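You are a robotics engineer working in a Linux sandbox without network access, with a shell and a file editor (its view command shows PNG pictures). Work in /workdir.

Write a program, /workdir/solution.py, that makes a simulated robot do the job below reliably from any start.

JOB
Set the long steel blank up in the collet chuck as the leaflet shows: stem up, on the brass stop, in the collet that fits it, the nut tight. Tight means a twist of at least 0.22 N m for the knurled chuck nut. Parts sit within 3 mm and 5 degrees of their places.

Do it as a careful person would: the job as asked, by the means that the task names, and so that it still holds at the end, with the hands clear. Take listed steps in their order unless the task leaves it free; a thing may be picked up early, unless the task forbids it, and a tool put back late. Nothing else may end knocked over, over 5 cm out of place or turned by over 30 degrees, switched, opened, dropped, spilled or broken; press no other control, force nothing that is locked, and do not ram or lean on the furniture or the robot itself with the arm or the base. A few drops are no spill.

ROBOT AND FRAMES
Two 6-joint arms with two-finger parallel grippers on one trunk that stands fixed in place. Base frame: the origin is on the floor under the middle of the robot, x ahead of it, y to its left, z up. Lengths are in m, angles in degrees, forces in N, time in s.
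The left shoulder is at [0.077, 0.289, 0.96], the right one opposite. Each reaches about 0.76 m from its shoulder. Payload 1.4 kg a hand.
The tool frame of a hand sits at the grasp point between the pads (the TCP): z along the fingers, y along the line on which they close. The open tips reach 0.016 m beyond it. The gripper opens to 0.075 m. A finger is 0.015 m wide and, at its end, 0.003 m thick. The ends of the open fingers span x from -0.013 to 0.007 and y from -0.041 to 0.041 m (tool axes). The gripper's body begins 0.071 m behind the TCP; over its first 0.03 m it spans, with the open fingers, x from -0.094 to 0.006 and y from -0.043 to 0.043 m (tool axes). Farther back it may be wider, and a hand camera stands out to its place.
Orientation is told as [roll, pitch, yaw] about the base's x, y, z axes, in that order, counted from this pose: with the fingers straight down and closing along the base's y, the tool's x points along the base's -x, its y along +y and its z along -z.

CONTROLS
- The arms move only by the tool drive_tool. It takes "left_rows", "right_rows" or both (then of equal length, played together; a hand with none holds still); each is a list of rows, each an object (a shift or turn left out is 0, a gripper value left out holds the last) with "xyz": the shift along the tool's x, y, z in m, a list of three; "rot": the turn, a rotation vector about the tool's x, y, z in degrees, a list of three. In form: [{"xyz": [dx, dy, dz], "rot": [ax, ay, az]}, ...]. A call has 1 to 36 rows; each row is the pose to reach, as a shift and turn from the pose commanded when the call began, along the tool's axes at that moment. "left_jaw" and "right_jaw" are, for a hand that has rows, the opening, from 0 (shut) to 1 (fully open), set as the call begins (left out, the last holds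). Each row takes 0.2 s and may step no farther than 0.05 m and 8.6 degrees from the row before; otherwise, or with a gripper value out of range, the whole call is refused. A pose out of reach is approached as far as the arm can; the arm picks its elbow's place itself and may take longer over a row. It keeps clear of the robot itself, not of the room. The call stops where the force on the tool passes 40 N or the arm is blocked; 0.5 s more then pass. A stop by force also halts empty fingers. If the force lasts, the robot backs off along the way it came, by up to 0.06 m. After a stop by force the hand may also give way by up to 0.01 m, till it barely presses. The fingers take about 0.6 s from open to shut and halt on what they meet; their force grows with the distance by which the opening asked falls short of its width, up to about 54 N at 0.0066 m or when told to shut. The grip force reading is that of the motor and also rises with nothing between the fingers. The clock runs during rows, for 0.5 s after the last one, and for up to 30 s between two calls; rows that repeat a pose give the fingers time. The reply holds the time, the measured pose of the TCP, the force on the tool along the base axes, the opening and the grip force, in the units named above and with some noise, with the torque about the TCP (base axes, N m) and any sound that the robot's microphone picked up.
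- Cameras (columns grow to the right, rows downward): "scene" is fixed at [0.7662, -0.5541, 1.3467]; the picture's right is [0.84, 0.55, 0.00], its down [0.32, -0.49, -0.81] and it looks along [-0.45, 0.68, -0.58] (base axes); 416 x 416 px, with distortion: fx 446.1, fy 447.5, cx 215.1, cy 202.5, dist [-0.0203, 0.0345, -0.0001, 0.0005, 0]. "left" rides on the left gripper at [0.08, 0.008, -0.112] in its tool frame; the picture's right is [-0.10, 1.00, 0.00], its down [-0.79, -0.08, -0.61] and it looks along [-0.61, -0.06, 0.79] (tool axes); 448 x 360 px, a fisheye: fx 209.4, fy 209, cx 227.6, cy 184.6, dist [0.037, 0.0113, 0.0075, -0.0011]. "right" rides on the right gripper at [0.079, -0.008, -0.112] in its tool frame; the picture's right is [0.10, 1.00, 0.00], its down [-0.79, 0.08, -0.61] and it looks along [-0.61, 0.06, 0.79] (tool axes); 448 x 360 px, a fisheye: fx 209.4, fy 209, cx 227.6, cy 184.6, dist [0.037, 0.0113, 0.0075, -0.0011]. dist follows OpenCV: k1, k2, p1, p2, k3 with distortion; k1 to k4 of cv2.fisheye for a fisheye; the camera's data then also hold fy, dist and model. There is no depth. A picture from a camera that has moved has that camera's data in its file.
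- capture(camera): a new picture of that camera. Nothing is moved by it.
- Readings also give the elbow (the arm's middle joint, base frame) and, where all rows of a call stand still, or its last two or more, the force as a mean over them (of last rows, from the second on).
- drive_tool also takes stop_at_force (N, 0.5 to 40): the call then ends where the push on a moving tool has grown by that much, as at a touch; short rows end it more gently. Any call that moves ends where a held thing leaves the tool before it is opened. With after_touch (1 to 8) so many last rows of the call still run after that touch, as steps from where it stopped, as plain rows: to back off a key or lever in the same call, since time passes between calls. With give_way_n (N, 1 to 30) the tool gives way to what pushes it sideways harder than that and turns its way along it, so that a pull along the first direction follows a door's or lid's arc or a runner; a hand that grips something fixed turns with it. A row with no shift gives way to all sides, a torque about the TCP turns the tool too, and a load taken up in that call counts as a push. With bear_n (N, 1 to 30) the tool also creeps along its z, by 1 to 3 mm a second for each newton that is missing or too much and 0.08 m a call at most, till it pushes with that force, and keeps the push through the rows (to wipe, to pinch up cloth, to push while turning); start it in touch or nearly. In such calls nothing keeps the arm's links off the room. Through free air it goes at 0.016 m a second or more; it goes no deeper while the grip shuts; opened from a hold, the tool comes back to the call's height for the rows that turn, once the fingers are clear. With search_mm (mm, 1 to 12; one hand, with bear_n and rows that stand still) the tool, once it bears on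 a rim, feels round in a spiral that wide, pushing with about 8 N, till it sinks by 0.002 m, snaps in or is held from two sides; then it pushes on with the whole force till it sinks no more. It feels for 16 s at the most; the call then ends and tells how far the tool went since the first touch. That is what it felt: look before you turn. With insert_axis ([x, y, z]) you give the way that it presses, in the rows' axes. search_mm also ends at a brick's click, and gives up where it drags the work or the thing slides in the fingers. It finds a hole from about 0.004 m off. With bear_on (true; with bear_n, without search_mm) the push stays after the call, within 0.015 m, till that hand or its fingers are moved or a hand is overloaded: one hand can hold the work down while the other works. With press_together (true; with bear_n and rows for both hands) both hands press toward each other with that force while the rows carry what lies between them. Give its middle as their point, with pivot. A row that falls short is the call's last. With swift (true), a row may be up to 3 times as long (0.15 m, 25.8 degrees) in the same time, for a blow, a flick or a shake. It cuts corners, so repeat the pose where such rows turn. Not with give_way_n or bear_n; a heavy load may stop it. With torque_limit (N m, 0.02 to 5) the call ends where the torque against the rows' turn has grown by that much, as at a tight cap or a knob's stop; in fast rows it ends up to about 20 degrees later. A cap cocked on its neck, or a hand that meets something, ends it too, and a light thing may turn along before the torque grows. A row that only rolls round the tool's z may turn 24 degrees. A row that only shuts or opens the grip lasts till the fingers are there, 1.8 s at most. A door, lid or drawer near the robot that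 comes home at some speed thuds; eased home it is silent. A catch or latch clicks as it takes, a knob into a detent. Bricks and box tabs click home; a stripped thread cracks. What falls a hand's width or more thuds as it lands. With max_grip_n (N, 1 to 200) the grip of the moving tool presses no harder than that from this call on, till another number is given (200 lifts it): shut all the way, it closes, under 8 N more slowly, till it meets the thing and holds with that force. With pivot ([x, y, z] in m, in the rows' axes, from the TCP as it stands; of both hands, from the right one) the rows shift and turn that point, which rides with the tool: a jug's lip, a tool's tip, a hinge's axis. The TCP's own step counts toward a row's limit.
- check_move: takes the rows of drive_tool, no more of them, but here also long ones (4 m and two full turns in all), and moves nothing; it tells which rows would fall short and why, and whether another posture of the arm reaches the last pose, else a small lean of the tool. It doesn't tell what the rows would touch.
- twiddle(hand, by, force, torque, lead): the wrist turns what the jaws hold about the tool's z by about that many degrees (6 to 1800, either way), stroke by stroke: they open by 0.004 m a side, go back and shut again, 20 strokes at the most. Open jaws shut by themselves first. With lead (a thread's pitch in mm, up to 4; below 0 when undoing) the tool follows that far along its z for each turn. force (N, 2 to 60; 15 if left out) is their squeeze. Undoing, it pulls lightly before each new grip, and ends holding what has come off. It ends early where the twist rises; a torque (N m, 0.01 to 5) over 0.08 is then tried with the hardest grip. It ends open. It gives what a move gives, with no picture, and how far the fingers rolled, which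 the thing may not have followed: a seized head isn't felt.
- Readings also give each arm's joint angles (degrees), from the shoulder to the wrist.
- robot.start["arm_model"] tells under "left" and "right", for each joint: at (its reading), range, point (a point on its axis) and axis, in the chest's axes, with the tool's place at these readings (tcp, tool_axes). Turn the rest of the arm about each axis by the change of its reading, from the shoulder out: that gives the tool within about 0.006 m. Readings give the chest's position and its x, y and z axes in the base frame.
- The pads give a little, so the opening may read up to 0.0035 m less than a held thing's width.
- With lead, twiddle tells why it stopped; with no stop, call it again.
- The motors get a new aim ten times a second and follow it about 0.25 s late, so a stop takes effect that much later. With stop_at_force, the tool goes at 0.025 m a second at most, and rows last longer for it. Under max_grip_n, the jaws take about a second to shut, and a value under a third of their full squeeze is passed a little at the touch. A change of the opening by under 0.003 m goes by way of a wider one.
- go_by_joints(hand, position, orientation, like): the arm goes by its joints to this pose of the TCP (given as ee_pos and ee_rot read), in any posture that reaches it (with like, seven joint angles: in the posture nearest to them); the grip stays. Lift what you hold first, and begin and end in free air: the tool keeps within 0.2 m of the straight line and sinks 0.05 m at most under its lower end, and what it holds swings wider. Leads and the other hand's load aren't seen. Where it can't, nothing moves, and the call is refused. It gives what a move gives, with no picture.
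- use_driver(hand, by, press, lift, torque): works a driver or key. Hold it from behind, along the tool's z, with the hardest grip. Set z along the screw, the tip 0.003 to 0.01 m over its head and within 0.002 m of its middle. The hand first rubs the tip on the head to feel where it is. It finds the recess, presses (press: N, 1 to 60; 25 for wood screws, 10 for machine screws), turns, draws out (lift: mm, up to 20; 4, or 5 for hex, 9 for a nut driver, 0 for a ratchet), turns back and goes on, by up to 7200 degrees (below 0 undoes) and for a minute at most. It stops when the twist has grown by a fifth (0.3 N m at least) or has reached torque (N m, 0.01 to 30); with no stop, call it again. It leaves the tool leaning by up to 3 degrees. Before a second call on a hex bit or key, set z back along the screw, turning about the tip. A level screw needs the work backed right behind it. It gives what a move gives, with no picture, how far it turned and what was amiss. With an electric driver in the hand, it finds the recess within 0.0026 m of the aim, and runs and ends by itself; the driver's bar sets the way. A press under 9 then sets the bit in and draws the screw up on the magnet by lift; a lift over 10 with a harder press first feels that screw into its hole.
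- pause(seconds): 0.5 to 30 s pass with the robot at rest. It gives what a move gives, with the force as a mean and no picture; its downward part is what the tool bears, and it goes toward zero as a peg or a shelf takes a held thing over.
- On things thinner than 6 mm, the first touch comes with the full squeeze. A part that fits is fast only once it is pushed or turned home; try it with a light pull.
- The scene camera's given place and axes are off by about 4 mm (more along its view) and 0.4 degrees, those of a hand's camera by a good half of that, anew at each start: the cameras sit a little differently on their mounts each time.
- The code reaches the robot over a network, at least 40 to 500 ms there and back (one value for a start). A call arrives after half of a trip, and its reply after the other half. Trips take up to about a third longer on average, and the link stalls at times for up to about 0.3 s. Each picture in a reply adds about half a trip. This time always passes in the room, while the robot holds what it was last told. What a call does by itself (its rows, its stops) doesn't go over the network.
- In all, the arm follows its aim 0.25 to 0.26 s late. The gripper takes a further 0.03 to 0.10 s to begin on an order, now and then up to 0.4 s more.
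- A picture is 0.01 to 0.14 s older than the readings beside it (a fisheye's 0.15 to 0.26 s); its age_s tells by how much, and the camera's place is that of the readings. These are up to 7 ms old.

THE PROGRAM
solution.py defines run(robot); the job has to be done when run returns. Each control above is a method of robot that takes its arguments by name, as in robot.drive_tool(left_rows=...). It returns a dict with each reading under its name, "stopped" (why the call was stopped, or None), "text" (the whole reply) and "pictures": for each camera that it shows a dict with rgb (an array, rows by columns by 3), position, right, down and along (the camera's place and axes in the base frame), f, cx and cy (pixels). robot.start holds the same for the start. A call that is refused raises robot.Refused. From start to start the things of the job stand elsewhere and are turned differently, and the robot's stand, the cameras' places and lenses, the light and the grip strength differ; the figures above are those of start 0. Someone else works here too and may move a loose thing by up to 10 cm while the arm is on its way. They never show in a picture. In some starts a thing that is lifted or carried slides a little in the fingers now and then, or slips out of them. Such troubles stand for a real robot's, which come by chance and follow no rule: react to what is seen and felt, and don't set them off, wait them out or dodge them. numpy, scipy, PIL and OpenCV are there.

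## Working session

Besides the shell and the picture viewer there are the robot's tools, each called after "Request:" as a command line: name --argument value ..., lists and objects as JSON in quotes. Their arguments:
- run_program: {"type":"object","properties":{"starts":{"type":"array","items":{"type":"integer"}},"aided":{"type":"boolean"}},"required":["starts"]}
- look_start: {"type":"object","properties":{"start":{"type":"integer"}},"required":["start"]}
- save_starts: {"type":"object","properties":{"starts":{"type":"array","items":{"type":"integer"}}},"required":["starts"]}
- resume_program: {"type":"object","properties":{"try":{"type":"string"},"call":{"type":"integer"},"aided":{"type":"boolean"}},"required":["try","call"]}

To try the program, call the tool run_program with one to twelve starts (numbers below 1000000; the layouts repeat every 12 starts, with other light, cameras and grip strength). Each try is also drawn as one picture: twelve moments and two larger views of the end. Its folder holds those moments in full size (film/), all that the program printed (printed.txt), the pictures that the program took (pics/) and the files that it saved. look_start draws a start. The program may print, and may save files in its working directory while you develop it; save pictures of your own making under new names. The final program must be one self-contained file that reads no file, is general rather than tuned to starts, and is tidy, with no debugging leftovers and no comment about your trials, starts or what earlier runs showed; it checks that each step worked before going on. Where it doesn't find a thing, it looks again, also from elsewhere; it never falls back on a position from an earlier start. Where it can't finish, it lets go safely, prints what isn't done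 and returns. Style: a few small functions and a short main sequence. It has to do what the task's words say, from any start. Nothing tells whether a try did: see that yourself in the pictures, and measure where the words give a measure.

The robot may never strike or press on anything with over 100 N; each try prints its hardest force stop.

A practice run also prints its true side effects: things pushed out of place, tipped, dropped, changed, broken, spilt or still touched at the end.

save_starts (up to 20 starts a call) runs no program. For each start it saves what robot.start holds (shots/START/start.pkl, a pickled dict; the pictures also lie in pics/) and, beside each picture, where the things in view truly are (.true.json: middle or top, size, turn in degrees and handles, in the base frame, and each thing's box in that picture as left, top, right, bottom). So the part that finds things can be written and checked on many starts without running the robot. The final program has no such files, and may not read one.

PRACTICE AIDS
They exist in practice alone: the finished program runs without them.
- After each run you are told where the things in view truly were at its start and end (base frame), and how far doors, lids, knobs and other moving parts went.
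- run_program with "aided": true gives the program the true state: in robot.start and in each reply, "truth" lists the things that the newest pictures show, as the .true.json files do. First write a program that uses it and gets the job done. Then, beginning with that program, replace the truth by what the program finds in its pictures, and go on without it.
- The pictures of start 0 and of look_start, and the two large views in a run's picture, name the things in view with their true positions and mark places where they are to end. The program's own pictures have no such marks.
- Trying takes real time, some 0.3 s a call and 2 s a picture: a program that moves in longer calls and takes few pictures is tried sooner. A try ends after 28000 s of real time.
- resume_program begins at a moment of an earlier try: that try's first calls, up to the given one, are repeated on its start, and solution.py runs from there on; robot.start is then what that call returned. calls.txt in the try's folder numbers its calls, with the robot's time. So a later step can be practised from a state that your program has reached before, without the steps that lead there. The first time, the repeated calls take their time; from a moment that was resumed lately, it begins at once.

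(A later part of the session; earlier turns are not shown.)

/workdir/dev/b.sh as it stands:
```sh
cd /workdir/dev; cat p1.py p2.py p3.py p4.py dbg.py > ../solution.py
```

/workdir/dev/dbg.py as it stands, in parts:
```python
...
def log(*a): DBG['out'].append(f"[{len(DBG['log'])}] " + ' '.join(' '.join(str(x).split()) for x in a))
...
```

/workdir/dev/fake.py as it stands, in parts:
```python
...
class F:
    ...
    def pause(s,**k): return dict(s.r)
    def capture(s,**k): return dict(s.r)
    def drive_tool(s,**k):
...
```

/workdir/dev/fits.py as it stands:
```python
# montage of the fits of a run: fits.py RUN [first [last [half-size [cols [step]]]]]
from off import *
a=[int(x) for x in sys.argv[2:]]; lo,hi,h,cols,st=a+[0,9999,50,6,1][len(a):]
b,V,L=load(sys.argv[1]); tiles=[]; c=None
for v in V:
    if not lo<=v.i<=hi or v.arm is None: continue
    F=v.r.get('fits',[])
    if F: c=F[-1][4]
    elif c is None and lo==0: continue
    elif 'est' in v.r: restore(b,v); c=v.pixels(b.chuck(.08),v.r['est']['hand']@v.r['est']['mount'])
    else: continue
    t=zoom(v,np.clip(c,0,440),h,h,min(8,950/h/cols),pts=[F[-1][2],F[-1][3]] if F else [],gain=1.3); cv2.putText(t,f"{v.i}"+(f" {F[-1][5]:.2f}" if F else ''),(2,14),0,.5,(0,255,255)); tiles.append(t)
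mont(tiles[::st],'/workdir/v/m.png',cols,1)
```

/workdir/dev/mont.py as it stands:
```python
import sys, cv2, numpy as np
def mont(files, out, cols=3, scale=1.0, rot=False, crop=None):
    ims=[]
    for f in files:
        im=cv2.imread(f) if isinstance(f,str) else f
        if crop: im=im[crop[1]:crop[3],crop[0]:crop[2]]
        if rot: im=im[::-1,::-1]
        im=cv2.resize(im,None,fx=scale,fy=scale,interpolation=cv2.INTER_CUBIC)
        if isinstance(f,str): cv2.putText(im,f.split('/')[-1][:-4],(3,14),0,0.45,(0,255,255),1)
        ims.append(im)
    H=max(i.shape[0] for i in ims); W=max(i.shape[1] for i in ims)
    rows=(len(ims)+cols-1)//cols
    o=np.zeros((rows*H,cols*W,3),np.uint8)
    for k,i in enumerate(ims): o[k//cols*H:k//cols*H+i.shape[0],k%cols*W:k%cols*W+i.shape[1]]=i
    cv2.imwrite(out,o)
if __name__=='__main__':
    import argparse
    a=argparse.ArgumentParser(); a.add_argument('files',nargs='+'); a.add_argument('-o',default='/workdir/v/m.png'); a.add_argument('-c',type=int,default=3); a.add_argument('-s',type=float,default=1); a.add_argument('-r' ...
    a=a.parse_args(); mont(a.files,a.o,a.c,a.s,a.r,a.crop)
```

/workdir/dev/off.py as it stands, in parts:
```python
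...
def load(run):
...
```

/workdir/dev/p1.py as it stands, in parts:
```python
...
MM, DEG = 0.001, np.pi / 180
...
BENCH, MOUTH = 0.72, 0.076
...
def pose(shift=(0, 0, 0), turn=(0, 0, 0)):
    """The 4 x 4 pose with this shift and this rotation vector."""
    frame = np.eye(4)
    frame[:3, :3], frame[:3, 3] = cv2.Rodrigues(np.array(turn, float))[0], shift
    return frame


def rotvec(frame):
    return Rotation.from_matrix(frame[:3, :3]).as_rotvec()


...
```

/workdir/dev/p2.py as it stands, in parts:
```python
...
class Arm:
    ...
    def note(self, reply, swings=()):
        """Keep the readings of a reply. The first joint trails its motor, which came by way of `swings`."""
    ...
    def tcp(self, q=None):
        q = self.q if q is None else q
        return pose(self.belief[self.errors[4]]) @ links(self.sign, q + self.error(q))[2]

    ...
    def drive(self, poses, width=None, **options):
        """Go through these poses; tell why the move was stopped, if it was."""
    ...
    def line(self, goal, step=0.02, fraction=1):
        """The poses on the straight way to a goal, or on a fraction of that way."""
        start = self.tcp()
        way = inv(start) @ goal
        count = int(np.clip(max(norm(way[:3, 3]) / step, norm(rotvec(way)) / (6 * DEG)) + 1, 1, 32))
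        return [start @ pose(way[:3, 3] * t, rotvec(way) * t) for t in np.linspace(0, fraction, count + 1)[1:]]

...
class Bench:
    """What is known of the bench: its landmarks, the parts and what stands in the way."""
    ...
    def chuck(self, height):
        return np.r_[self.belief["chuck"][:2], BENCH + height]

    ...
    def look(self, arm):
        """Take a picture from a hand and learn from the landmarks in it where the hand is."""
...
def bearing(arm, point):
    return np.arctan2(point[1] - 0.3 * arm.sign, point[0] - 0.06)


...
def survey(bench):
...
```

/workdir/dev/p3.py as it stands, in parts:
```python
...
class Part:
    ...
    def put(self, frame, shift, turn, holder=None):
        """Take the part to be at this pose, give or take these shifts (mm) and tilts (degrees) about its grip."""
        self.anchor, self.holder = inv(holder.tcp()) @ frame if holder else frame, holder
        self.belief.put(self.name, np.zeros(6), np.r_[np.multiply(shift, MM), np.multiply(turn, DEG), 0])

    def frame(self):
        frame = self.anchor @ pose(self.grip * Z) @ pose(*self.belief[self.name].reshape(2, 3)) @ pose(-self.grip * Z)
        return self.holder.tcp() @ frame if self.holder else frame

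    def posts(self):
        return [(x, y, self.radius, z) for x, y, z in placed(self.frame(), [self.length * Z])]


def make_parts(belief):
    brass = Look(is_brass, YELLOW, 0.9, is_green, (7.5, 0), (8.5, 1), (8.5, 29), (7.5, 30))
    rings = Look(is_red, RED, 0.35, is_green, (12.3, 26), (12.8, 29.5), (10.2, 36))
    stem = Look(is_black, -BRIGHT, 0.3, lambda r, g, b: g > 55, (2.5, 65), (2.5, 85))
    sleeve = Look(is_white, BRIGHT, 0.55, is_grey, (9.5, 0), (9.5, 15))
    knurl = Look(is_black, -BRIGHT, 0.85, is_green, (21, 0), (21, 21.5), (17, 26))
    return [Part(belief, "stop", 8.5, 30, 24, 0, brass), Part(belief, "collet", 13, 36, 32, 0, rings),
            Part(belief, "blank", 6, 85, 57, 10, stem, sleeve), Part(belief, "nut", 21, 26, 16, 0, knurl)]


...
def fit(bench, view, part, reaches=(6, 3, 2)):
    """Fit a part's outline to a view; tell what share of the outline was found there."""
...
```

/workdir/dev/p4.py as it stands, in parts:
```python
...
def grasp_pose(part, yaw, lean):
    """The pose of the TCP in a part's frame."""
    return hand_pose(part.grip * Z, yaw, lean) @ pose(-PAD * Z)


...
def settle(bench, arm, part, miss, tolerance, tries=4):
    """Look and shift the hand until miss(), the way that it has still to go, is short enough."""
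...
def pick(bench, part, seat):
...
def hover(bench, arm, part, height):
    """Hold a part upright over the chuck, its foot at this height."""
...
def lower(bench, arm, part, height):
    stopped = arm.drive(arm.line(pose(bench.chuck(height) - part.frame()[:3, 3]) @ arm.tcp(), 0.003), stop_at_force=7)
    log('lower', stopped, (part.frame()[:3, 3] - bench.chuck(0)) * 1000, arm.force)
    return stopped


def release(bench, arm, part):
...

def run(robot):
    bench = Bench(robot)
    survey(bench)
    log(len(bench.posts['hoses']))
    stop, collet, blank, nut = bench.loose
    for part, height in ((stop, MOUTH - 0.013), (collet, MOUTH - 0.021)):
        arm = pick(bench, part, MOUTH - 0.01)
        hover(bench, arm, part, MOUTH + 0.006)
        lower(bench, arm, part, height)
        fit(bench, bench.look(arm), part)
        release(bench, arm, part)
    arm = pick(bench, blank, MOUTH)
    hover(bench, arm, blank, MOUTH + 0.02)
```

```bash
cd /workdir/dev; grep -v '^ ' ../runs/013_start22/out.txt | grep -v ' reg ' | tail -12 | cut -c1-170;  grep -v ' reg ' ../runs/013_start6/out.txt | cut -c1-170; python fits.py 013_start6 0 999 55 8; tail -8 ../runs/013_start22/calls.txt | cut -c1-200; tail -7 ../runs/012_start10/calls.txt | cut -c1-200
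```

```text
[31] fit stop 0.85 mid [432. 164.3 735. ] axis [-0.1 0. ] d [-0.7 0.1 -0. -0. -0.1] swell [-1.2 0. ] stop:[430. 167. 735.] tilt 0 yaw -132.0
[34] fit stop 0.62 mid [431. 163.5 735. ] axis [-0.2 0. ] d [-1.6 -0.7 -0. -0. -0.2] swell [-1.3 0. ] stop:[430. 167. 735.] tilt 0 yaw -132.0
[37] fit stop 0.69 mid [431. 163.6 735. ] axis [-0.3 0.1] d [-1.7 -0.5 -0. -0.1 -0.3] swell [-1.3 0. ] stop:[430. 167. 735.] tilt 0 yaw -132.0
[37] miss [ 1.32 1.43 -0.44]
[40] fit stop 0.94 mid [431. 163.7 735. ] axis [-0.3 0.2] d [-1.6 -0.5 -0. -0.2 -0.3] swell [-1.4 0. ] stop:[430. 167. 735.] tilt 0 yaw -132.0
[40] miss [0.53 0.73 0.68]
[41] width 15.4
[45] ! drive_tool stopped in row 1 (left hand): the held thing left the tool; the commanded pose is now the measured one ['stopped in row 1 (left hand): the held thing le
Traceback (most recent call last):
<run_path>.Trouble: the arm was stopped on its way: stopped in row 1 (left hand): the held thing left the tool; the commanded pose is now the measured one

[45] cpu 10.338490779999999
[28] spot stop 0.93 0.32 [411.17 443.71 720. ]
[28] spot collet 0.93 0.31 [417.17 239.71 720. ]
[28] spot blank 0.81 0.42 [561.17 371.71 730. ]
[28] spot nut 0.74 0.41 [258.17 356.71 720. ]
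[28] 30
[28] plan stop left 0 [0. 0.] [22. 48.2 89.73 39.97 0.09 1.2 ]
[31] spot stop 0.83 0.0 [411.17 443.71 720. ]
[31] fit stop 0.92 mid [410.8 443.1 735. ] axis [-0.1 -0. ] d [-0.4 -0.6 -0. 0. -0.1] swell [-1.2 0. ] stop:[423. 444. 735.] tilt 0 yaw 109.0
[34] fit stop 0.85 mid [410.8 443. 735. ] axis [-0.2 -0.1] d [-0.4 -0.7 -0. 0.1 -0.2] swell [-1.3 0. ] stop:[423. 444. 735.] tilt 0 yaw 109.0
[37] fit stop 0.9 mid [410.8 443. 735. ] axis [-0.2 -0.1] d [-0.4 -0.7 -0. 0.1 -0.2] swell [-1.3 0. ] stop:[423. 444. 735.] tilt 0 yaw 109.0
[37] miss [ 0.87 1.11 -0.12]
[40] fit stop 0.79 mid [410.8 443. 735. ] axis [-0.3 -0.1] d [-0.4 -0.7 -0. 0.1 -0.3] swell [-1.3 0. ] stop:[423. 444. 735.] tilt 0 yaw 109.0
[40] miss [-0.74 0.39 0.89]
[41] width 15.4
[44] fit stop 0.48 mid [412. 442.7 759.7] axis [-1.4 -0.5] d [ 0.7 0. -0. 0. -1.4] swell [-1.1 0. ] stop:[424. 443. 760.] tilt 0 yaw 109.0
[47] fit stop 0.46 mid [349.3 328.1 832.8] axis [-1. -0.1] d [ 0.9 0. -0.5 0. -2.1] swell [-1. 0.] stop:[360. 327. 834.] tilt 2 yaw 90.0
[50] fit stop 0.46 mid [350.6 328.2 816.9] axis [-0.7 -0. ] d [ 1. 0. -0.9 0. -2.7] swell [-0.9 0. ] stop:[361. 327. 819.] tilt 2 yaw 89.0
[50] miss [-2.05 -0.98 0.09]
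[53] fit stop 0.48 mid [348.4 327.4 815.5] axis [-1.1 -0. ] d [ 1.1 0. -1.2 -0. -3.2] swell [-0.8 0. ] stop:[359. 327. 818.] tilt 3 yaw 89.0
[53] miss [ 0.07 -0.16 1.45]
[56] fit stop 0.44 mid [348.9 327.6 816.2] axis [-1.4 0. ] d [ 1.2 0. -1.4 -0. -3.5] swell [-0.8 0. ] stop:[360. 327. 818.] tilt 3 yaw 89.0
[56] miss [-0.54 -0.29 0.78]
[59] fit stop 0.46 mid [349.1 327.6 817. ] axis [-1.8 0. ] d [ 1.2 0. -1.6 -0. -3.8] swell [-0.7 0. ] stop:[360. 327. 820.] tilt 2 yaw 89.0
[59] miss [-0.83 -0.23 0.02]
[60] lower None [-0.83 0.03 64.25] [-0.2 0.8 -0.4]
[62] fit stop 0.44 mid [347.6 327.2 799.1] axis [-2. 0.] d [ 1.3 0. -1.7 -0. -4.1] swell [-0.7 0. ] stop:[358. 327. 802.] tilt 2 yaw 89.0
[68] truth stop:[360. 327. 755.] tilt 0 yaw 88.0 collet:[427. 238. 738.] tilt 0 yaw -17.0 blank:[573. 371. 772.] tilt 0 yaw -38.0 nut:[266. 356. 733.] tilt 0 yaw -50.0
[68] plan collet left 0 [0. 0.] [-9.52 44.02 95.45 38.53 -0.13 3.01]
[71] spot collet 0.69 0.0 [435.17 187.21 720. ]
[71] fit collet 0.42 mid [435.6 186.7 738. ] axis [-0. -0.] d [ 0.4 -0.5 0. 0. -0. ] swell [0.1 0. ] collet:[447. 186. 738.] tilt 0 yaw -16.0
[74] fit collet 0.48 mid [435.5 186.8 738. ] axis [ 0. -0.] d [ 0.4 -0.4 0. 0. 0. ] swell [0.5 0. ] collet:[447. 186. 738.] tilt 0 yaw -16.0
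[77] fit collet 0.65 mid [435.6 186.9 738. ] axis [ 0. -0.] d [ 0.4 -0.3 0. 0. 0. ] swell [0.4 0. ] collet:[447. 186. 738.] tilt 0 yaw -16.0
[77] miss [ 1.15 0.96 -0.2 ]
[80] fit collet 0.6 mid [435.6 186.9 738. ] axis [ 0. -0.] d [ 0.4 -0.3 0. 0. 0. ] swell [0.3 0. ] collet:[447. 186. 738.] tilt 0 yaw -16.0
[80] miss [0.12 0.96 0.06]
[81] width 24.400000000000002
[84] fit collet 0.56 mid [435.7 187.4 761.6] axis [-0. -0.1] d [0.1 0.1 0.1 0. 0. ] swell [0.1 0. ] collet:[448. 186. 761.] tilt 0 yaw -16.0
[87] fit collet 0.58 mid [349.1 328.6 836.5] axis [ 0.2 -0.2] d [0.1 0.1 0.2 0. 0.1] swell [0.2 0. ] collet:[361. 327. 837.] tilt 0 yaw -6.0
[90] fit collet 0.58 mid [348.9 327.3 821.1] axis [-0.3 0.1] d [0.1 0.1 0.3 0. 0.1] swell [0.1 0. ] collet:[361. 326. 821.] tilt 1 yaw -6.0
[90] miss [-0.44 0.06 -1.13]
[93] fit collet 0.58 mid [348.1 327.3 820.1] axis [-0.3 0.1] d [0. 0.1 0.3 0. 0.1] swell [0.1 0. ] collet:[360. 326. 820.] tilt 1 yaw -6.0
[93] miss [ 0.45 0.11 -0.08]
[94] lower None [-0.48 -0.11 55.74] [-0.5 1.6 0.7]
[96] fit collet 0.52 mid [348.2 327.2 793.8] axis [-0.3 0.1] d [-0. 0.1 0.3 0. 0.2] swell [0.1 0. ] collet:[360. 326. 794.] tilt 1 yaw -6.0
[102] truth stop:[360. 327. 755.] tilt 0 yaw 88.0 collet:[360. 327. 788.] tilt 0 yaw -9.0 blank:[573. 371. 772.] tilt 0 yaw -38.0 nut:[266. 356. 733.] tilt 0 yaw -50.0
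[102] plan blank left 0 [0.44 0. ] [ 3.46 68.11 39.92 69.59 -0.07 -69.91]
[106] spot blank 0.79 0.44 [562.67 370.21 730. ]
[106] fit blank 0.52 mid [564. 371.2 772.5] axis [-0.1 0.1] d [ 1.3 1. -0. -0.1 -0.1] swell [-0.7 0. ] blank:[573. 371. 772.] tilt 0 yaw -38.0
[109] fit blank 0.48 mid [563.6 370.9 772.5] axis [-0.2 0.3] d [ 0.9 0.7 -0. -0.3 -0.2] swell [-0.8 -0. ] blank:[573. 371. 772.] tilt 0 yaw -38.0
[112] fit blank 0.54 mid [563.5 371. 772.5] axis [-0.3 0.2] d [ 0.7 0.8 -0. -0.2 -0.3] swell [-1. 0.1] blank:[573. 371. 772.] tilt 0 yaw -38.0
[112] miss [-0.68 1.44 1.38]
[115] fit blank 0.56 mid [563.4 371.1 772.5] axis [-0.3 0.1] d [ 0.6 0.9 -0. -0.1 -0.3] swell [-1. 0.2] blank:[573. 371. 772.] tilt 0 yaw -38.0
[115] miss [-0.19 0.45 0.61]
[116] width 10.8
[119] fit blank 0.48 mid [564.9 371.9 796.8] axis [-0.9 0.7] d [-0.6 -0. -1.2 0. -0.7] swell [-0.6 0. ] blank:[575. 371. 798.] tilt 1 yaw -38.0
[123] fit blank 0.6 mid [350.6 328.2 872.8] axis [-0.5 0.1] d [-0.6 0.1 -1.5 0. -0.8] swell [-0.5 0. ] blank:[362. 327. 874.] tilt 1 yaw 32.0
[126] fit blank 0.54 mid [347.8 328. 858.7] axis [-0.1 -0.1] d [-0.6 0.1 -1.6 0. -0.9] swell [-0.5 0. ] blank:[359. 327. 860.] tilt 1 yaw 33.0
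[126] miss [ 0.81 -0.81 -0.17]
[129] fit blank 0.52 mid [349.4 328. 858.5] axis [-0.2 -0.1] d [-0.6 0.1 -1.7 0.1 -0.9] swell [-0.5 0. ] blank:[360. 327. 860.] tilt 1 yaw 33.0
[129] miss [-0.79 -0.82 -0.01]
[132] fit blank 0.54 mid [349.4 327.4 858.7] axis [-0.2 -0.1] d [-0.6 0.1 -1.7 0.1 -0.9] swell [-0.5 0. ] blank:[360. 326. 860.] tilt 1 yaw 33.0
[132] miss [-0.87 -0.23 -0.15]
[135] fit blank 0.54 mid [348.7 327. 858.6] axis [-0.2 -0.1] d [-0.5 0.1 -1.8 0.1 -0.9] swell [-0.5 0. ] blank:[360. 326. 860.] tilt 1 yaw 33.0
[135] miss [-0.14 0.2 -0.15]
[135] cpu 19.010786216
38 67.5 s drive_tool
39 68.6 s pause
40 68.8 s capture
41 70.9 s drive_tool
42 73.1 s drive_tool
43 74.2 s pause
44 74.4 s capture
45 75.5 s drive_tool
37 66.1 s pause
38 66.2 s capture
39 68.2 s drive_tool
40 69.8 s drive_tool
41 70.9 s pause
42 71.0 s capture
43 73.4 s drive_tool
```

View /workdir/v/m.png

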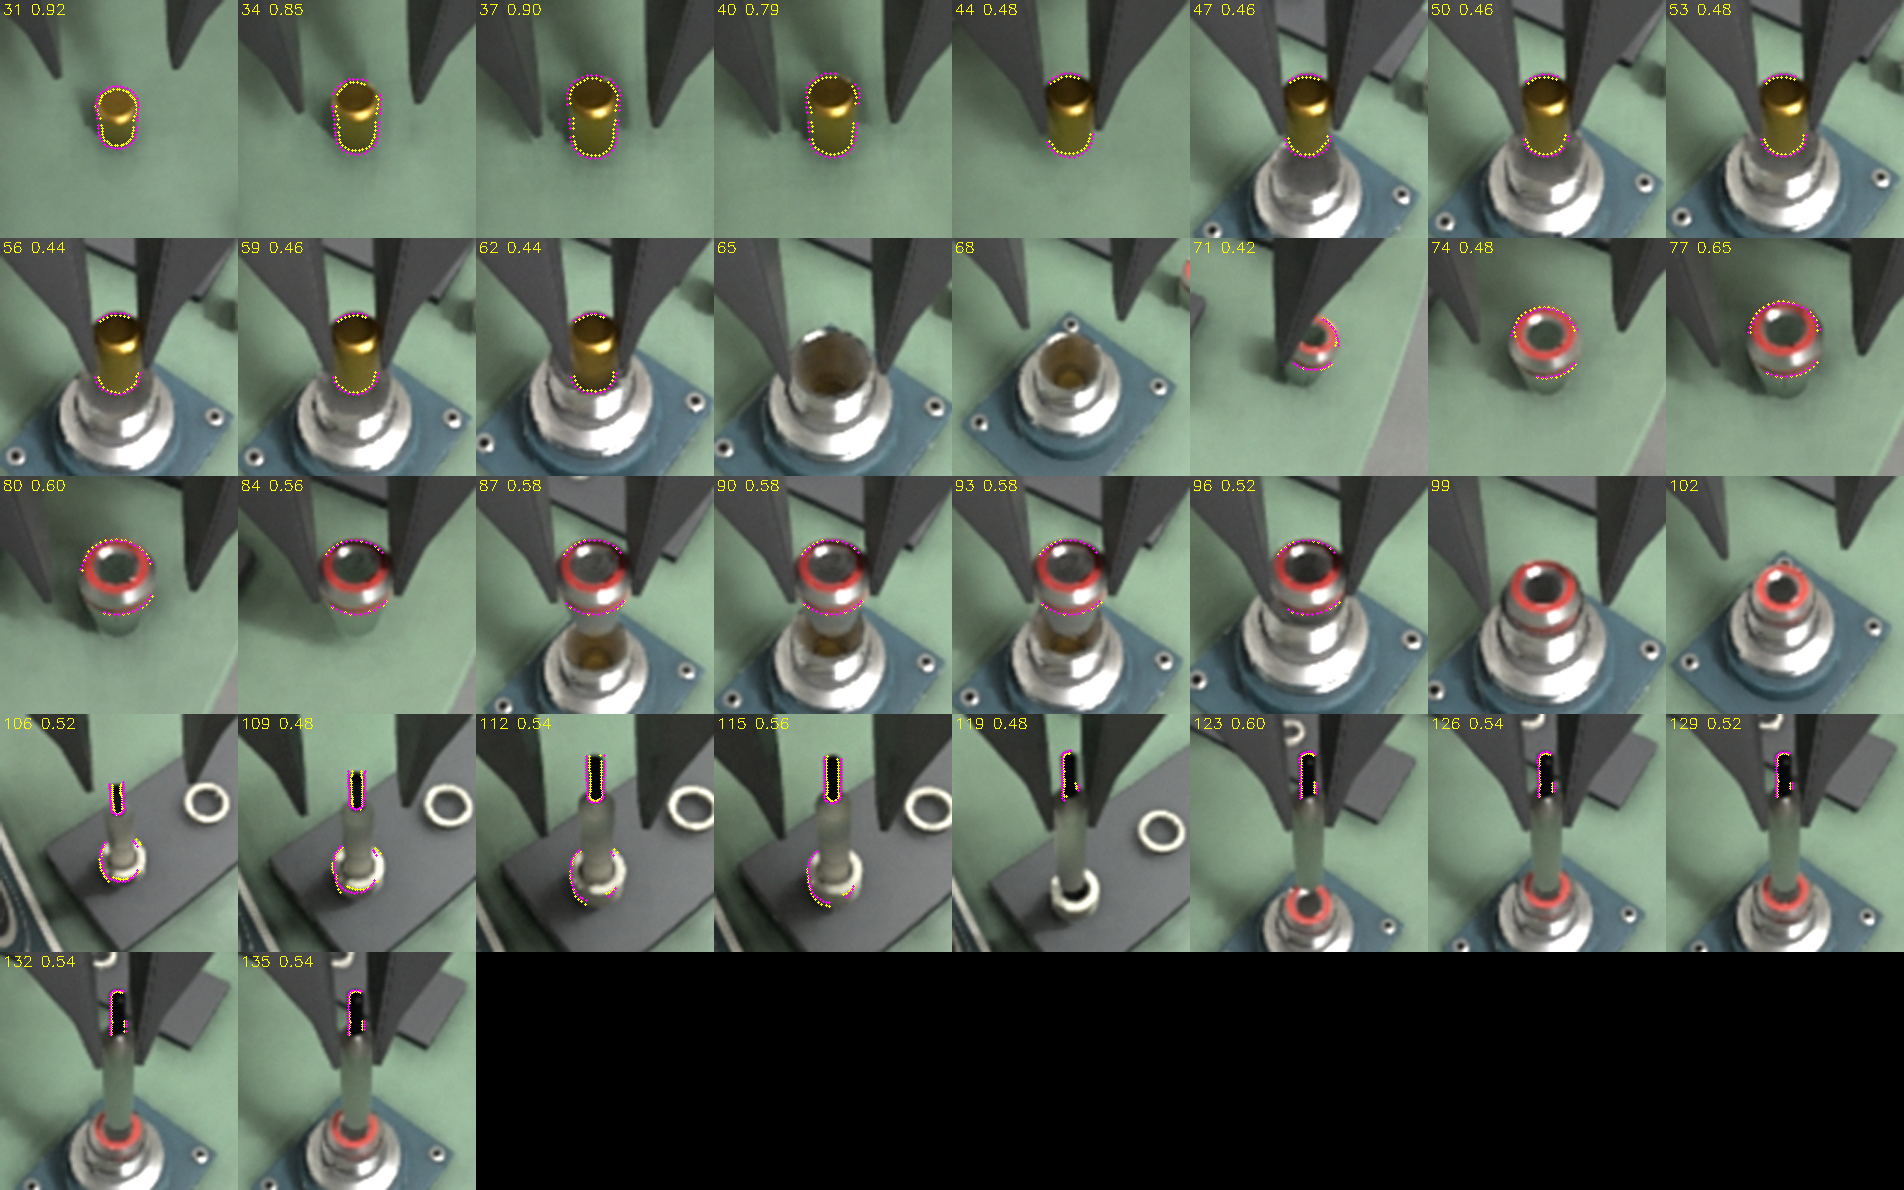

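```bash
cd /workdir/dev; python - <<'E'
s=open('p3.py').read()
s=s.replace("(7.5, 0), (8.5, 1), (8.5, 29), (7.5, 30)","(6.5, 0), (8, 1.5), (8, 28.5), (6.5, 30)").replace("(2.5, 65), (2.5, 85)","(2.1, 65), (2.1, 85)").replace('"stop", 8.5','"stop", 8.3')
open('p3.py','w').write(s)
s=open('p4.py').read()
s=s[:s.index('def run(robot)')]+'''def run(robot):
    bench = Bench(robot)
    survey(bench)
    stop, collet, blank, nut = bench.loose
    for part, over, height in ((stop, 82, 63), (collet, 82, 55), (blank, 92, 52), (nut, 140, 70)):
        arm = pick(bench, part, height * MM + 0.01)
        hover(bench, arm, part, over * MM)
        if part is nut:
            lower(bench, arm, part, 0.1)
            settle(bench, arm, part, lambda: bench.chuck(0.1) - part.frame()[:3, 3], 0.7 * MM)
        lower(bench, arm, part, height * MM)
        fit(bench, bench.look(arm), part)
        if part is not nut:
            release(bench, arm, part)
        bench.posts["nose"].append((*bench.chuck(0)[:2], part.radius, BENCH + 0.05 + part.length))
    level = nut.frame()[2, 3] - BENCH
    yaw0 = bearing(arm, bench.chuck(0))
    def at(a):
        return pose(bench.chuck(level)) @ grasp_pose(nut, yaw0 + a * DEG, 0)
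    arm.drive([arm.tcp()], 0.052)
    nut.holder = None
    bench.loose.remove(nut)
    arm.drive(arm.line(at(60)))
    for stroke in range(34):
        nut.put(pose(bench.chuck(level)), (0.3, 0.3, 2), (1, 1))
        fit(bench, bench.look(arm), nut)
        level = nut.frame()[2, 3] - BENCH
        arm.drive([at(60)] * 2, 0, max_grip_n=40)
        t0, f0 = arm.torque, arm.force
        stopped = arm.drive([pose((a - 60) / 360 * 1.5 * MM * Z) @ at(a) for a in np.arange(52.5, -61, -7.5)], torque_limit=0.5)
        log('stroke', stroke, stopped, arm.q[5] / DEG, t0, arm.torque, f0, arm.force, (arm.tcp() - at(0))[:3, 3] * 1000)
        if stopped:
            arm.note(robot.pause(seconds=0.5))
            log(arm.torque)
        arm.drive([arm.tcp()], 0.052)
        now = rotvec(arm.tcp() @ inv(at(0)))[2] / DEG
        arm.drive([at(a) for a in np.linspace(now, 60, 18)[1:]])
'''
open('p4.py','w').write(s)
E
sh b.sh
```

```text
(no output)
```

Request:
run_program --starts '[6]' --aided true

```text
start 6: the program ran to its end; ended at 758 s after 417 calls; force stops 0; side effects: none; picture: runs/014_start6/film.png
truly, at the start (base frame, m): depth stop middle [0.423, 0.444, 0.735], turned 109.0 degrees; red-ringed collet middle [0.427, 0.238, 0.738], turned -17.0 degrees; long steel blank middle [0.573, 0.371, 0.772], turned -38.0 degrees; knurled chuck nut middle [0.266, 0.356, 0.733], turned -50.0 degrees; yellow-ringed collet middle [0.241, 0.435, 0.748], turned -45.0 degrees; collet board middle [0.285, 0.479, 0.729], turned -45.0 degrees; round nozzle middle [0.539, 0.133, 0.746], turned -45.0 degrees; blue-ringed collet middle [0.329, 0.523, 0.748], turned -45.0 degrees; two-way branch middle [0.59, 0.082, 0.752], turned -45.0 degrees; chuck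 parts board middle [0.533, 0.319, 0.732], turned -38.0 degrees; hose board middle [0.596, 0.139, 0.73], turned -45.0 degrees; coolant valve fitting middle [0.599, 0.193, 0.759], turned -45.0 degrees; collet chuck leaflet middle [0.565, 0.533, 0.867], turned -45.0 degrees; short hose piece middle [0.653, 0.146, 0.751], turned -45.0 degrees
truly, at the end (base frame, m): long steel blank middle [0.359, 0.327, 0.812], turned 33.0 degrees; knurled chuck nut middle [0.36, 0.327, 0.797], turned 167.0 degrees; yellow-ringed collet middle [0.241, 0.435, 0.748], turned -45.0 degrees; collet board middle [0.285, 0.479, 0.729], turned -45.0 degrees; chuck parts board middle [0.533, 0.319, 0.732], turned -38.0 degrees; round nozzle middle [0.539, 0.133, 0.746], turned -45.0 degrees; coolant valve fitting middle [0.599, 0.193, 0.759], turned -45.0 degrees; collet chuck leaflet middle [0.565, 0.533, 0.867], turned -45.0 degrees; hose board middle [0.596, 0.139, 0.73], turned -45.0 degrees; two-way branch middle [0.59, 0.082, 0.752], turned -45.0 degrees; short hose piece middle [0.653, 0.146, 0.751], turned -45.0 degrees
```

```bash
cd /workdir/dev; grep -v ' reg ' ../runs/014_start6/out.txt | awk -F'[][]' '$2>125' | sed -E 's/axis \[[^]]*\] d \[[^]]*\] swell \[[^]]*\]//; s/the commanded pose is now the measured one//; s/\[.stopped in.*//' | cut -c1-210 | head -90; python fits.py 014_start6 135 205 65 7
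```

```text
[126] fit blank 0.56 mid [351. 325.2 869.3]  blank:[362. 327. 871.] tilt 0 yaw 33.0
[129] fit blank 0.56 mid [350. 326.1 855.7]  blank:[361. 327. 857.] tilt 0 yaw 33.0
[129] miss [-0.92 -1.23 -1.2 ]
[132] fit blank 0.56 mid [348.2 326. 854. ]  blank:[359. 327. 855.] tilt 0 yaw 33.0
[132] miss [ 1.1 -1.06 0.46]
[135] fit blank 0.54 mid [350.2 325.1 855.1]  blank:[361. 326. 857.] tilt 0 yaw 33.0
[135] miss [-1.13 -0.26 -0.6 ]
[138] fit blank 0.54 mid [349. 324.8 853.8]  blank:[360. 326. 855.] tilt 0 yaw 33.0
[138] miss [0.22 0.12 0.66]
[139] lower None [-0.04 0.34 52.42] [-0.5 0. 0.1]
[141] fit blank 0.56 mid [349.1 325.1 815.1]  blank:[360. 326. 817.] tilt 1 yaw 33.0
[147] truth stop:[360. 327. 755.] tilt 0 yaw 69.0 collet:[360. 327. 788.] tilt 0 yaw -8.0 blank:[359. 327. 812.] tilt 0 yaw 34.0 nut:[266. 356. 733.] tilt 0 yaw -50.0
[147] plan nut left 0 [0.62 0. ] [ 28.55 16.84 150.54 10.89 -0.25 84.92]
[151] spot nut 0.7 0.42 [256.8 350.38 720. ]
[151] fit nut 0.96 mid [256.1 354. 733. ]  nut:[266. 356. 733.] tilt 0 yaw -50.0
[154] fit nut 0.81 mid [256. 354. 733.]  nut:[266. 356. 733.] tilt 0 yaw -50.0
[157] fit nut 0.73 mid [255.9 354. 733. ]  nut:[266. 356. 733.] tilt 0 yaw -50.0
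[157] miss [-0.32 0.16 -0.17]
[158] width 41.099999999999994
[161] fit nut 0.56 mid [256.3 354.6 756.2]  nut:[266. 357. 757.] tilt 0 yaw -51.0
[165] fit nut 0.62 mid [351.6 326.1 889.1]  nut:[360. 328. 891.] tilt 1 yaw -160.0
[168] fit nut 0.67 mid [349.9 324.4 871.7]  nut:[358. 326. 874.] tilt 1 yaw -161.0
[168] miss [-0.51 -0.04 1.32]
[171] fit nut 0.65 mid [349.9 324.4 871.6]  nut:[358. 326. 874.] tilt 1 yaw -161.0
[171] miss [-0.41 0.02 1.36]
[174] fit nut 0.62 mid [349.7 324.3 872.2]  nut:[358. 326. 875.] tilt 1 yaw -161.0
[174] miss [-0.23 0.06 0.75]
[175] lower None [ -0.57 -0.39 101.76] [-0.1 0.1 -0.5]
[177] fit nut 0.62 mid [348.6 323.9 834.7]  nut:[357. 326. 837.] tilt 1 yaw -161.0
[177] miss [ 0.86 0.49 -1.7 ]
[180] fit nut 0.65 mid [348.9 323.9 833.5]  nut:[357. 326. 836.] tilt 1 yaw -161.0
[180] miss [ 0.56 0.49 -0.5 ]
[183] fit nut 0.65 mid [349.5 324. 832.3]  nut:[358. 326. 835.] tilt 1 yaw -161.0
[183] miss [0.05 0.45 0.74]
[184] lower None [ 0.88 -0.06 71.25] [-1.2 0.5 0.1]
[186] fit nut 0.52 mid [350.5 324.2 804.4]  nut:[359. 326. 807.] tilt 1 yaw -161.0
[190] fit nut 0.71 mid [349.4 324.4 801.1]  nut:[360. 327. 801.] tilt 0 yaw -161.0
[192] stroke 0 None -49.647511701842575 [ 0.09 0.5 -0.1 ] [-0.24 0.01 0.09] [4. 0.6 4.6] [1.8 0.8 7.2] [ 0.01 1.38 -0.2 ]
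[196] fit nut 0.73 mid [349.2 324.1 800.4]  nut:[360. 327. 801.] tilt 0 yaw 80.0
[198] stroke 1 None -49.898444660284596 [ 0.02 -0.02 0.01] [ 0.03 -0.05 0.08] [ 1.1 -0.7 -1. ] [-3.5 1. -0.4] [-0.53 0.71 -1.01]
[202] fit nut 0.77 mid [348.9 323.6 799.8]  nut:[360. 327. 800.] tilt 0 yaw -39.0
[204] stroke 2 None -49.71756869907422 [0.02 0.02 0.04] [-0.25 0.47 0.12] [ 0.2 -0.8 -0.5] [4.3 1.6 0.4] [ 0.13 1.41 -0.31]
[208] fit nut 0.77 mid [348.7 323.2 799.7]  nut:[360. 327. 800.] tilt 0 yaw -159.0
[210] stroke 3 None -49.99515607037226 [ 0.13 0.39 -0.06] [-0.08 0.16 0.06] [ 4.2 -0.4 2.1] [3.2 0.1 0.4] [-0.26 1.41 -0.39]
[214] fit nut 0.79 mid [348.3 323. 799.4]  nut:[360. 327. 799.] tilt 0 yaw 81.0
[216] stroke 4 None -50.25160171853415 [-0.04 0.02 0.02] [-0.05 0.18 0.07] [ 0.7 -1.3 -0.2] [-0.5 1.2 0.8] [ 0.06 1.17 -0.94]
[220] fit nut 0.79 mid [348.2 322.7 799.3]  nut:[360. 327. 799.] tilt 0 yaw -39.0
[222] stroke 5 None -50.191537553394426 [ 0.24 0.4 -0.06] [-0.3 0.37 0.07] [ 2.9 -0.2 0.9] [4.5 1.1 4.4] [-0.83 2.41 -0.5 ]
[226] fit nut 0.73 mid [348.1 322.5 798.6]  nut:[360. 327. 798.] tilt 0 yaw -160.0
[228] stroke 6 None -50.212615655521304 [ 0.11 0.08 -0.12] [-0.27 0.54 0.05] [-0.7 -0.6 -0.2] [3.7 0.7 0.3] [-0.1 1.75 -0.46]
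[232] fit nut 0.69 mid [348. 322.3 798.4]  nut:[360. 327. 798.] tilt 0 yaw 80.0
[234] stroke 7 None -49.85075232002447 [ 0.26 0.43 -0.01] [-0.28 0.44 0.05] [ 2.9 -1.2 2. ] [3.7 2.2 0.5] [-0.04 1.3 -0.08]
[238] fit nut 0.75 mid [347.8 322.2 798.1]  nut:[360. 327. 797.] tilt 0 yaw -39.0
[240] stroke 8 None -49.820428184520374 [-0.22 -0.32 -0.01] [-0.29 0.2 0.06] [-1.4 0.8 0.2] [4.4 2.7 0. ] [-0.54 2.07 -1.06]
[244] fit nut 0.69 mid [347.7 322. 797.3]  nut:[360. 327. 797.] tilt 0 yaw -159.0
[246] ! drive_tool stopped in row 5 (left hand): the torque grew by the amount asked;  
[246] stroke 9 stopped in row 5 (left hand): the torque grew by the amount asked;  31.681320921366225 [-0.07 -0.29 0.03] [-0.05 0.16 -0.11] [-4.9 -0.9 -0.4] [2.1 0.8 1.5] [-0.78 -1.48 -0.01]
[247] [-0.09 0.02 -0.07]
[251] fit nut 0.73 mid [347.6 322. 797.3]  nut:[360. 327. 797.] tilt 0 yaw 173.0
[253] ! drive_tool stopped in row 3 (left hand): the torque grew by the amount asked;  
[253] stroke 10 stopped in row 3 (left hand): the torque grew by the amount asked;  54.61754801185614 [-0.02 -0.12 0.02] [ 0.1 0.15 -0.04] [-1.5 -1.3 0. ] [4. 0.4 0.5] [ 0.5 -1.17 -0.15]
[254] [0.08 0.07 0.02]
[258] fit nut 0.71 mid [347.5 321.8 797.2]  nut:[360. 327. 797.] tilt 0 yaw 172.0
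[260] ! drive_tool stopped in row 3 (left hand): the torque grew by the amount asked;  
[260] stroke 11 stopped in row 3 (left hand): the torque grew by the amount asked;  55.265609633839055 [ 0. 0. -0.08] [-0.06 -0.16 0.09] [2.9 1.6 0.1] [1.5 0.6 1.3] [ 0.66 -1.26 -0.13]
[261] [-0.14 -0.22 0.12]
[265] fit nut 0.6 mid [347.4 321.7 797. ]  nut:[360. 327. 797.] tilt 0 yaw 172.0
[267] ! drive_tool stopped in row 3 (left hand): the torque grew by the amount asked;  
[267] stroke 12 stopped in row 3 (left hand): the torque grew by the amount asked;  54.201999119837346 [ 0.11 -0.08 0.11] [-0.12 -0.21 0.06] [-0.4 0.3 0.5] [-1.3 0.8 -0.4] [ 0.62 -1.24 0.28]
[268] [-0.06 -0.06 0.04]
[272] fit nut 0.75 mid [347.4 321.6 797.2]  nut:[360. 327. 797.] tilt 0 yaw 172.0
[274] ! drive_tool stopped in row 3 (left hand): the torque grew by the amount asked;  
[274] stroke 13 stopped in row 3 (left hand): the torque grew by the amount asked;  55.204498870868484 [0.01 0.02 0.1 ] [-0.09 -0.17 0.1 ] [0.7 0.1 0.3] [-1.2 -0.4 0.2] [ 0.46 -0.65 -0.14]
[275] [-0.05 -0.19 0.1 ]
[279] fit nut 0.77 mid [347.3 321.5 797.4]  nut:[360. 327. 797.] tilt 0 yaw 171.0
[281] ! drive_tool stopped in row 3 (left hand): the torque grew by the amount asked;  
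[281] stroke 14 stopped in row 3 (left hand): the torque grew by the amount asked;  55.41156819178284 [0.28 0.22 0.05] [ 0.05 0. -0.07] [ 0.4 -1.9 -0.3] [1.1 0.5 0.2] [ 0.63 -1.51 0.54]
[282] [0.09 0.11 0. ]
[286] fit nut 0.69 mid [347.2 321.3 796.9]  nut:[360. 327. 797.] tilt 0 yaw 171.0
[288] ! drive_tool stopped in row 3 (left hand): the torque grew by the amount asked;  
[288] stroke 15 stopped in row 3 (left hand): the torque grew by the amount asked;  55.76701472452952 [ 0.03 -0.04 0.07] [0.08 0.03 0.02] [ 0.2 -0.7 0.6] [3.1 0.2 1.8] [ 0.76 -1.23 0.17]
[289] [0.21 0.15 0.1 ]
[293] fit nut 0.69 mid [347.1 321.4 797.3]  nut:[360. 327. 797.] tilt 0 yaw 171.0
[295] ! drive_tool stopped in row 3 (left hand): the torque grew by the amount asked;  
[295] stroke 16 stopped in row 3 (left hand): the torque grew by the amount asked;  54.84703134430892 [ 0.04 -0.17 -0.01] [-0.03 0. -0.02] [-2.9 -1.1 0.1] [1.1 0.1 1.2] [ 0.58 -1.62 -0.05]
[296] [0.02 0.03 0.05]
[300] fit nut 0.54 mid [347. 321.3 797.2]  nut:[360. 327. 797.] tilt 0 yaw 171.0
[302] ! drive_tool stopped in row 3 (left hand): the torque grew by the amount asked;  
[302] stroke 17 stopped in row 3 (left hand): the torque grew by the amount asked;  55.63836626203 [-0.23 -0.35 0.01] [-0.09 -0.18 0.05] [-4.2 -0.4 0.8] [-1.2 0.6 1.3] [ 0.49 -1.59 0.11]
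[303] [-0.19 -0.34 0.13]
```

View /workdir/v/m.png

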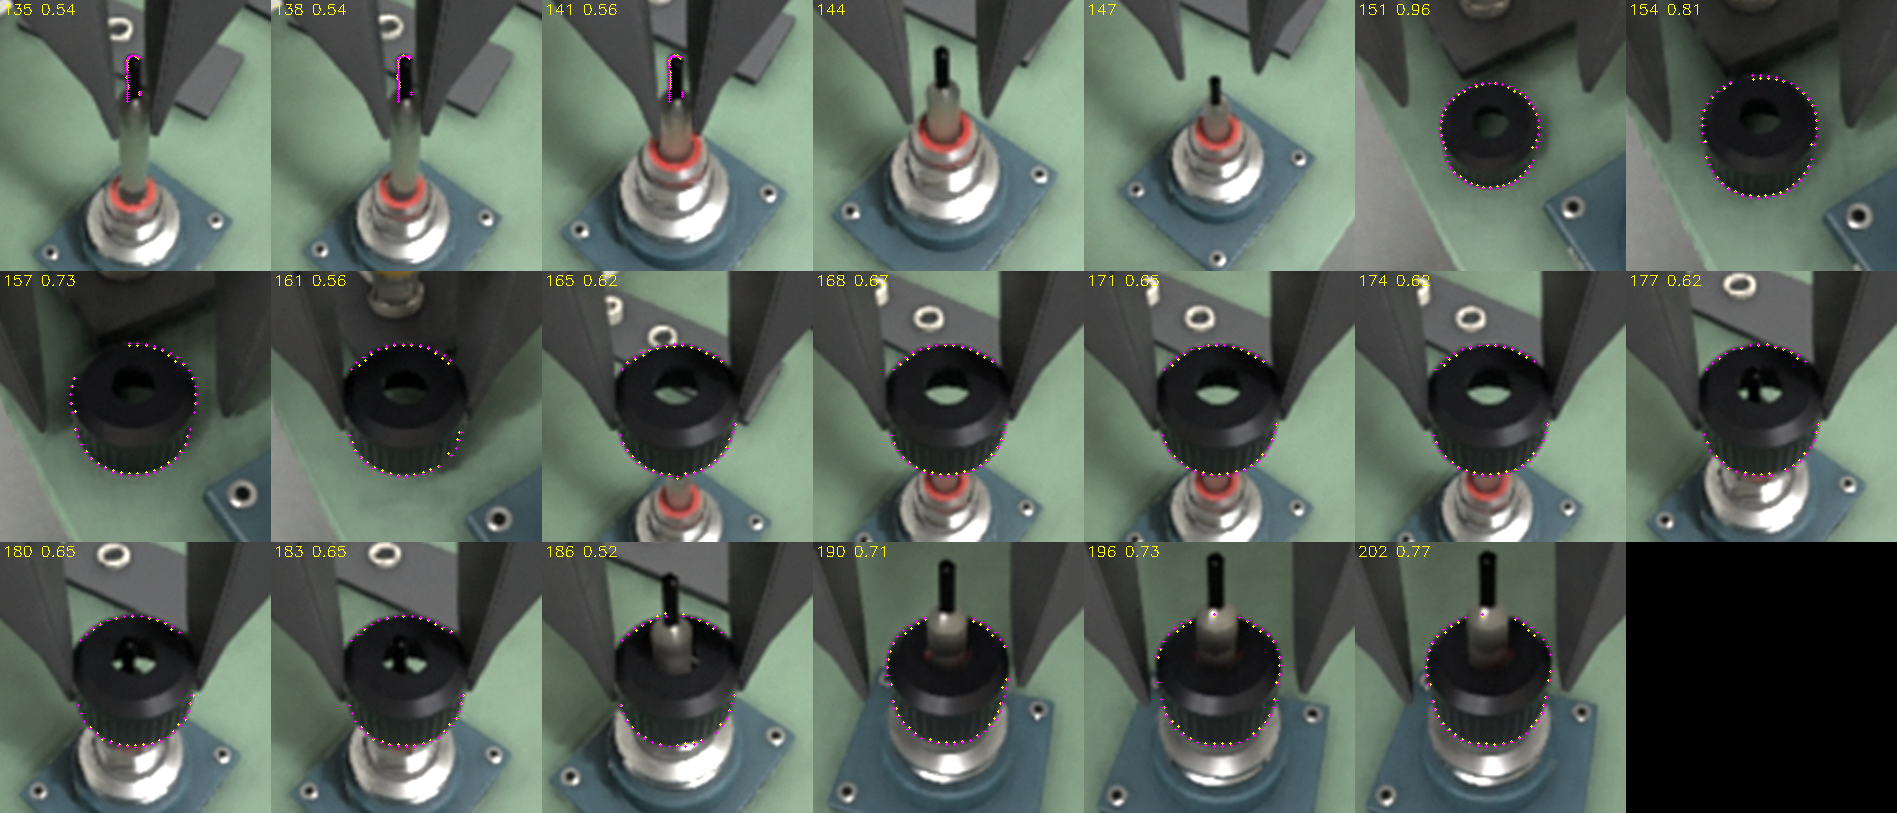

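```bash
cd /workdir; cat > solution.py <<'E'
def run(robot):
    out=[]
    for k in range(26):
        a=5 if k<3 else 1.5
        r=robot.drive_tool(left_rows=[{"rot":[0,0,a]}]*2)
        y=''
        if k%3==1:
            t={t['name']:t for t in robot.capture(camera='left')['truth']}; y=t['knurled chuck nut']['yaw']
        out.append(f"{r['left_ee_rot'][2]:.1f} {r['left_wrist_torque'][2]} {y}")
    print(' | '.join(out), r['left_grip_force'])
E
```

```text
(no output)
```

Request:
resume_program --try "014_start6" --call 245 --aided true

```text
start 6: the program ran to its end; ended at 491 s after 35 calls; force stops 0; side effects: cc nut is still touched; picture: runs/015_start6/film.png
truly, at the start (base frame, m): depth stop middle [0.423, 0.444, 0.735], turned 109.0 degrees; red-ringed collet middle [0.427, 0.238, 0.738], turned -17.0 degrees; long steel blank middle [0.573, 0.371, 0.772], turned -38.0 degrees; knurled chuck nut middle [0.266, 0.356, 0.733], turned -50.0 degrees; yellow-ringed collet middle [0.241, 0.435, 0.748], turned -45.0 degrees; collet board middle [0.285, 0.479, 0.729], turned -45.0 degrees; round nozzle middle [0.539, 0.133, 0.746], turned -45.0 degrees; blue-ringed collet middle [0.329, 0.523, 0.748], turned -45.0 degrees; two-way branch middle [0.59, 0.082, 0.752], turned -45.0 degrees; chuck parts board middle [0.533, 0.319, 0.732], turned -38.0 degrees; hose board middle [0.596, 0.139, 0.73], turned -45.0 degrees; coolant valve fitting middle [0.599, 0.193, 0.759], turned -45.0 degrees; collet chuck leaflet middle [0.565, 0.533, 0.867], turned -45.0 degrees; short hose piece middle [0.653, 0.146, 0.751], turned -45.0 degrees
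truly, at the end (base frame, m): long steel blank middle [0.359, 0.327, 0.812], turned 33.0 degrees; knurled chuck nut middle [0.36, 0.327, 0.797], turned 170.0 degrees; yellow-ringed collet middle [0.241, 0.435, 0.748], turned -45.0 degrees; collet board middle [0.285, 0.479, 0.729], turned -45.0 degrees; chuck parts board middle [0.533, 0.319, 0.732], turned -38.0 degrees; blue-ringed collet middle [0.329, 0.523, 0.748], turned -45.0 degrees; round nozzle middle [0.539, 0.133, 0.746], turned -45.0 degrees; collet chuck leaflet middle [0.565, 0.533, 0.867], turned -45.0 degrees; coolant valve fitting middle [0.599, 0.193, 0.759], turned -45.0 degrees; hose board middle [0.596, 0.139, 0.73], turned -45.0 degrees; two-way branch middle [0.59, 0.082, 0.752], turned -45.0 degrees; short hose piece middle [0.653, 0.146, 0.751], turned -45.0 degrees
65.2 0.08  | 60.0 0.19 -168.0 | 55.4 0.22  | 54.6 0.14  | 53.0 0.24 -175.0 | 51.7 0.25  | 50.3 0.32  | 48.8 0.3 -179.0 | 47.7 0.38  | 46.4 0.43  | 45.1 0.43 178.0 | 44.0 0.48  | 42.7 0.57  | 41.4 0.61 174.0 | 40.3 0.71  | 38.8 0.61  | 37.4 0.65 173.0 | 36.0 0.67  | 34.3 0.66  | 33.0 0.59 171.0 | 31.0 0.62  | 29.5 0.52  | 27.4 0.42 171.0 | 25.8 0.44  | 23.7 0.39  | 21.9 0.23 170.0 35.3
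```

```bash
cd /workdir; sh dev/b.sh; python - <<'E'
import pickle
for run in ('013_start22','012_start10'):
    s,L=pickle.load(open(f'runs/{run}/log.pkl','rb'))
    for n,kw,r in L[-5:]:
        if n!='capture': print(n,r['clock'],r['left_ee_pos'],r['left_grip_width'],r['left_grip_force'],r['left_contact_force'],[l for l in r['text'].split('\n') if not l.startswith(('left','right','chest','clock'))], [k for k in r if 'sound' in k or 'heard' in k])
E
python dev/mont.py runs/013_start22/pics/040_left.png runs/013_start22/pics/044_left.png -r -s 2 -c 2
```

```text
drive_tool 70.9 [0.4263, 0.1685, 0.7526] 0.0154 39.8 [2.7, -1.4, 1.2] [] []
drive_tool 73.1 [0.4269, 0.1685, 0.7775] 0.0 35.9 [1.1, -0.5, -0.1] [] []
pause 74.2 [0.4269, 0.1685, 0.7774] 0.0 35.6 [-0.2, -0.6, 0.5] [] []
drive_tool 75.5 [0.427, 0.1684, 0.7779] 0.0 36.3 [-2.3, 0.4, -0.9] ['stopped in row 1 (left hand): the held thing left the tool; the commanded pose is now the measured one'] []
drive_tool 68.2 [0.4256, 0.1673, 0.7533] 0.0155 36.1 [-2.2, 0.8, 1.5] [] []
drive_tool 69.8 [0.4253, 0.1672, 0.7766] 0.0155 35.5 [0.9, 0.5, -0.6] [] []
pause 70.9 [0.4254, 0.1671, 0.7766] 0.0155 36.0 [0.5, 0.7, -1.5] [] []
drive_tool 73.4 [0.4247, 0.1232, 0.8277] 0.0 23.5 [2.8, -1.2, -0.8] ['stopped in row 8 (left hand): the held thing left the tool; the commanded pose is now the measured one'] [][ WARN:0@0.012] global loadsave.cpp:275 findDecoder imread_('runs/013_start22/pics/040_left.png'): can't open/read file: check file path/integrity
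Traceback (most recent call last):
  File "/workdir/dev/mont.py", line 19, in <module>
    a=a.parse_args(); mont(a.files,a.o,a.c,a.s,a.r,a.crop)
                      ~~~~^^^^^^^^^^^^^^^^^^^^^^^^^^^^^^^^
  File "/workdir/dev/mont.py", line 7, in mont
    if rot: im=im[::-1,::-1]
               ~~^^^^^^^^^^^
TypeError: 'NoneType' object is not subscriptable
```

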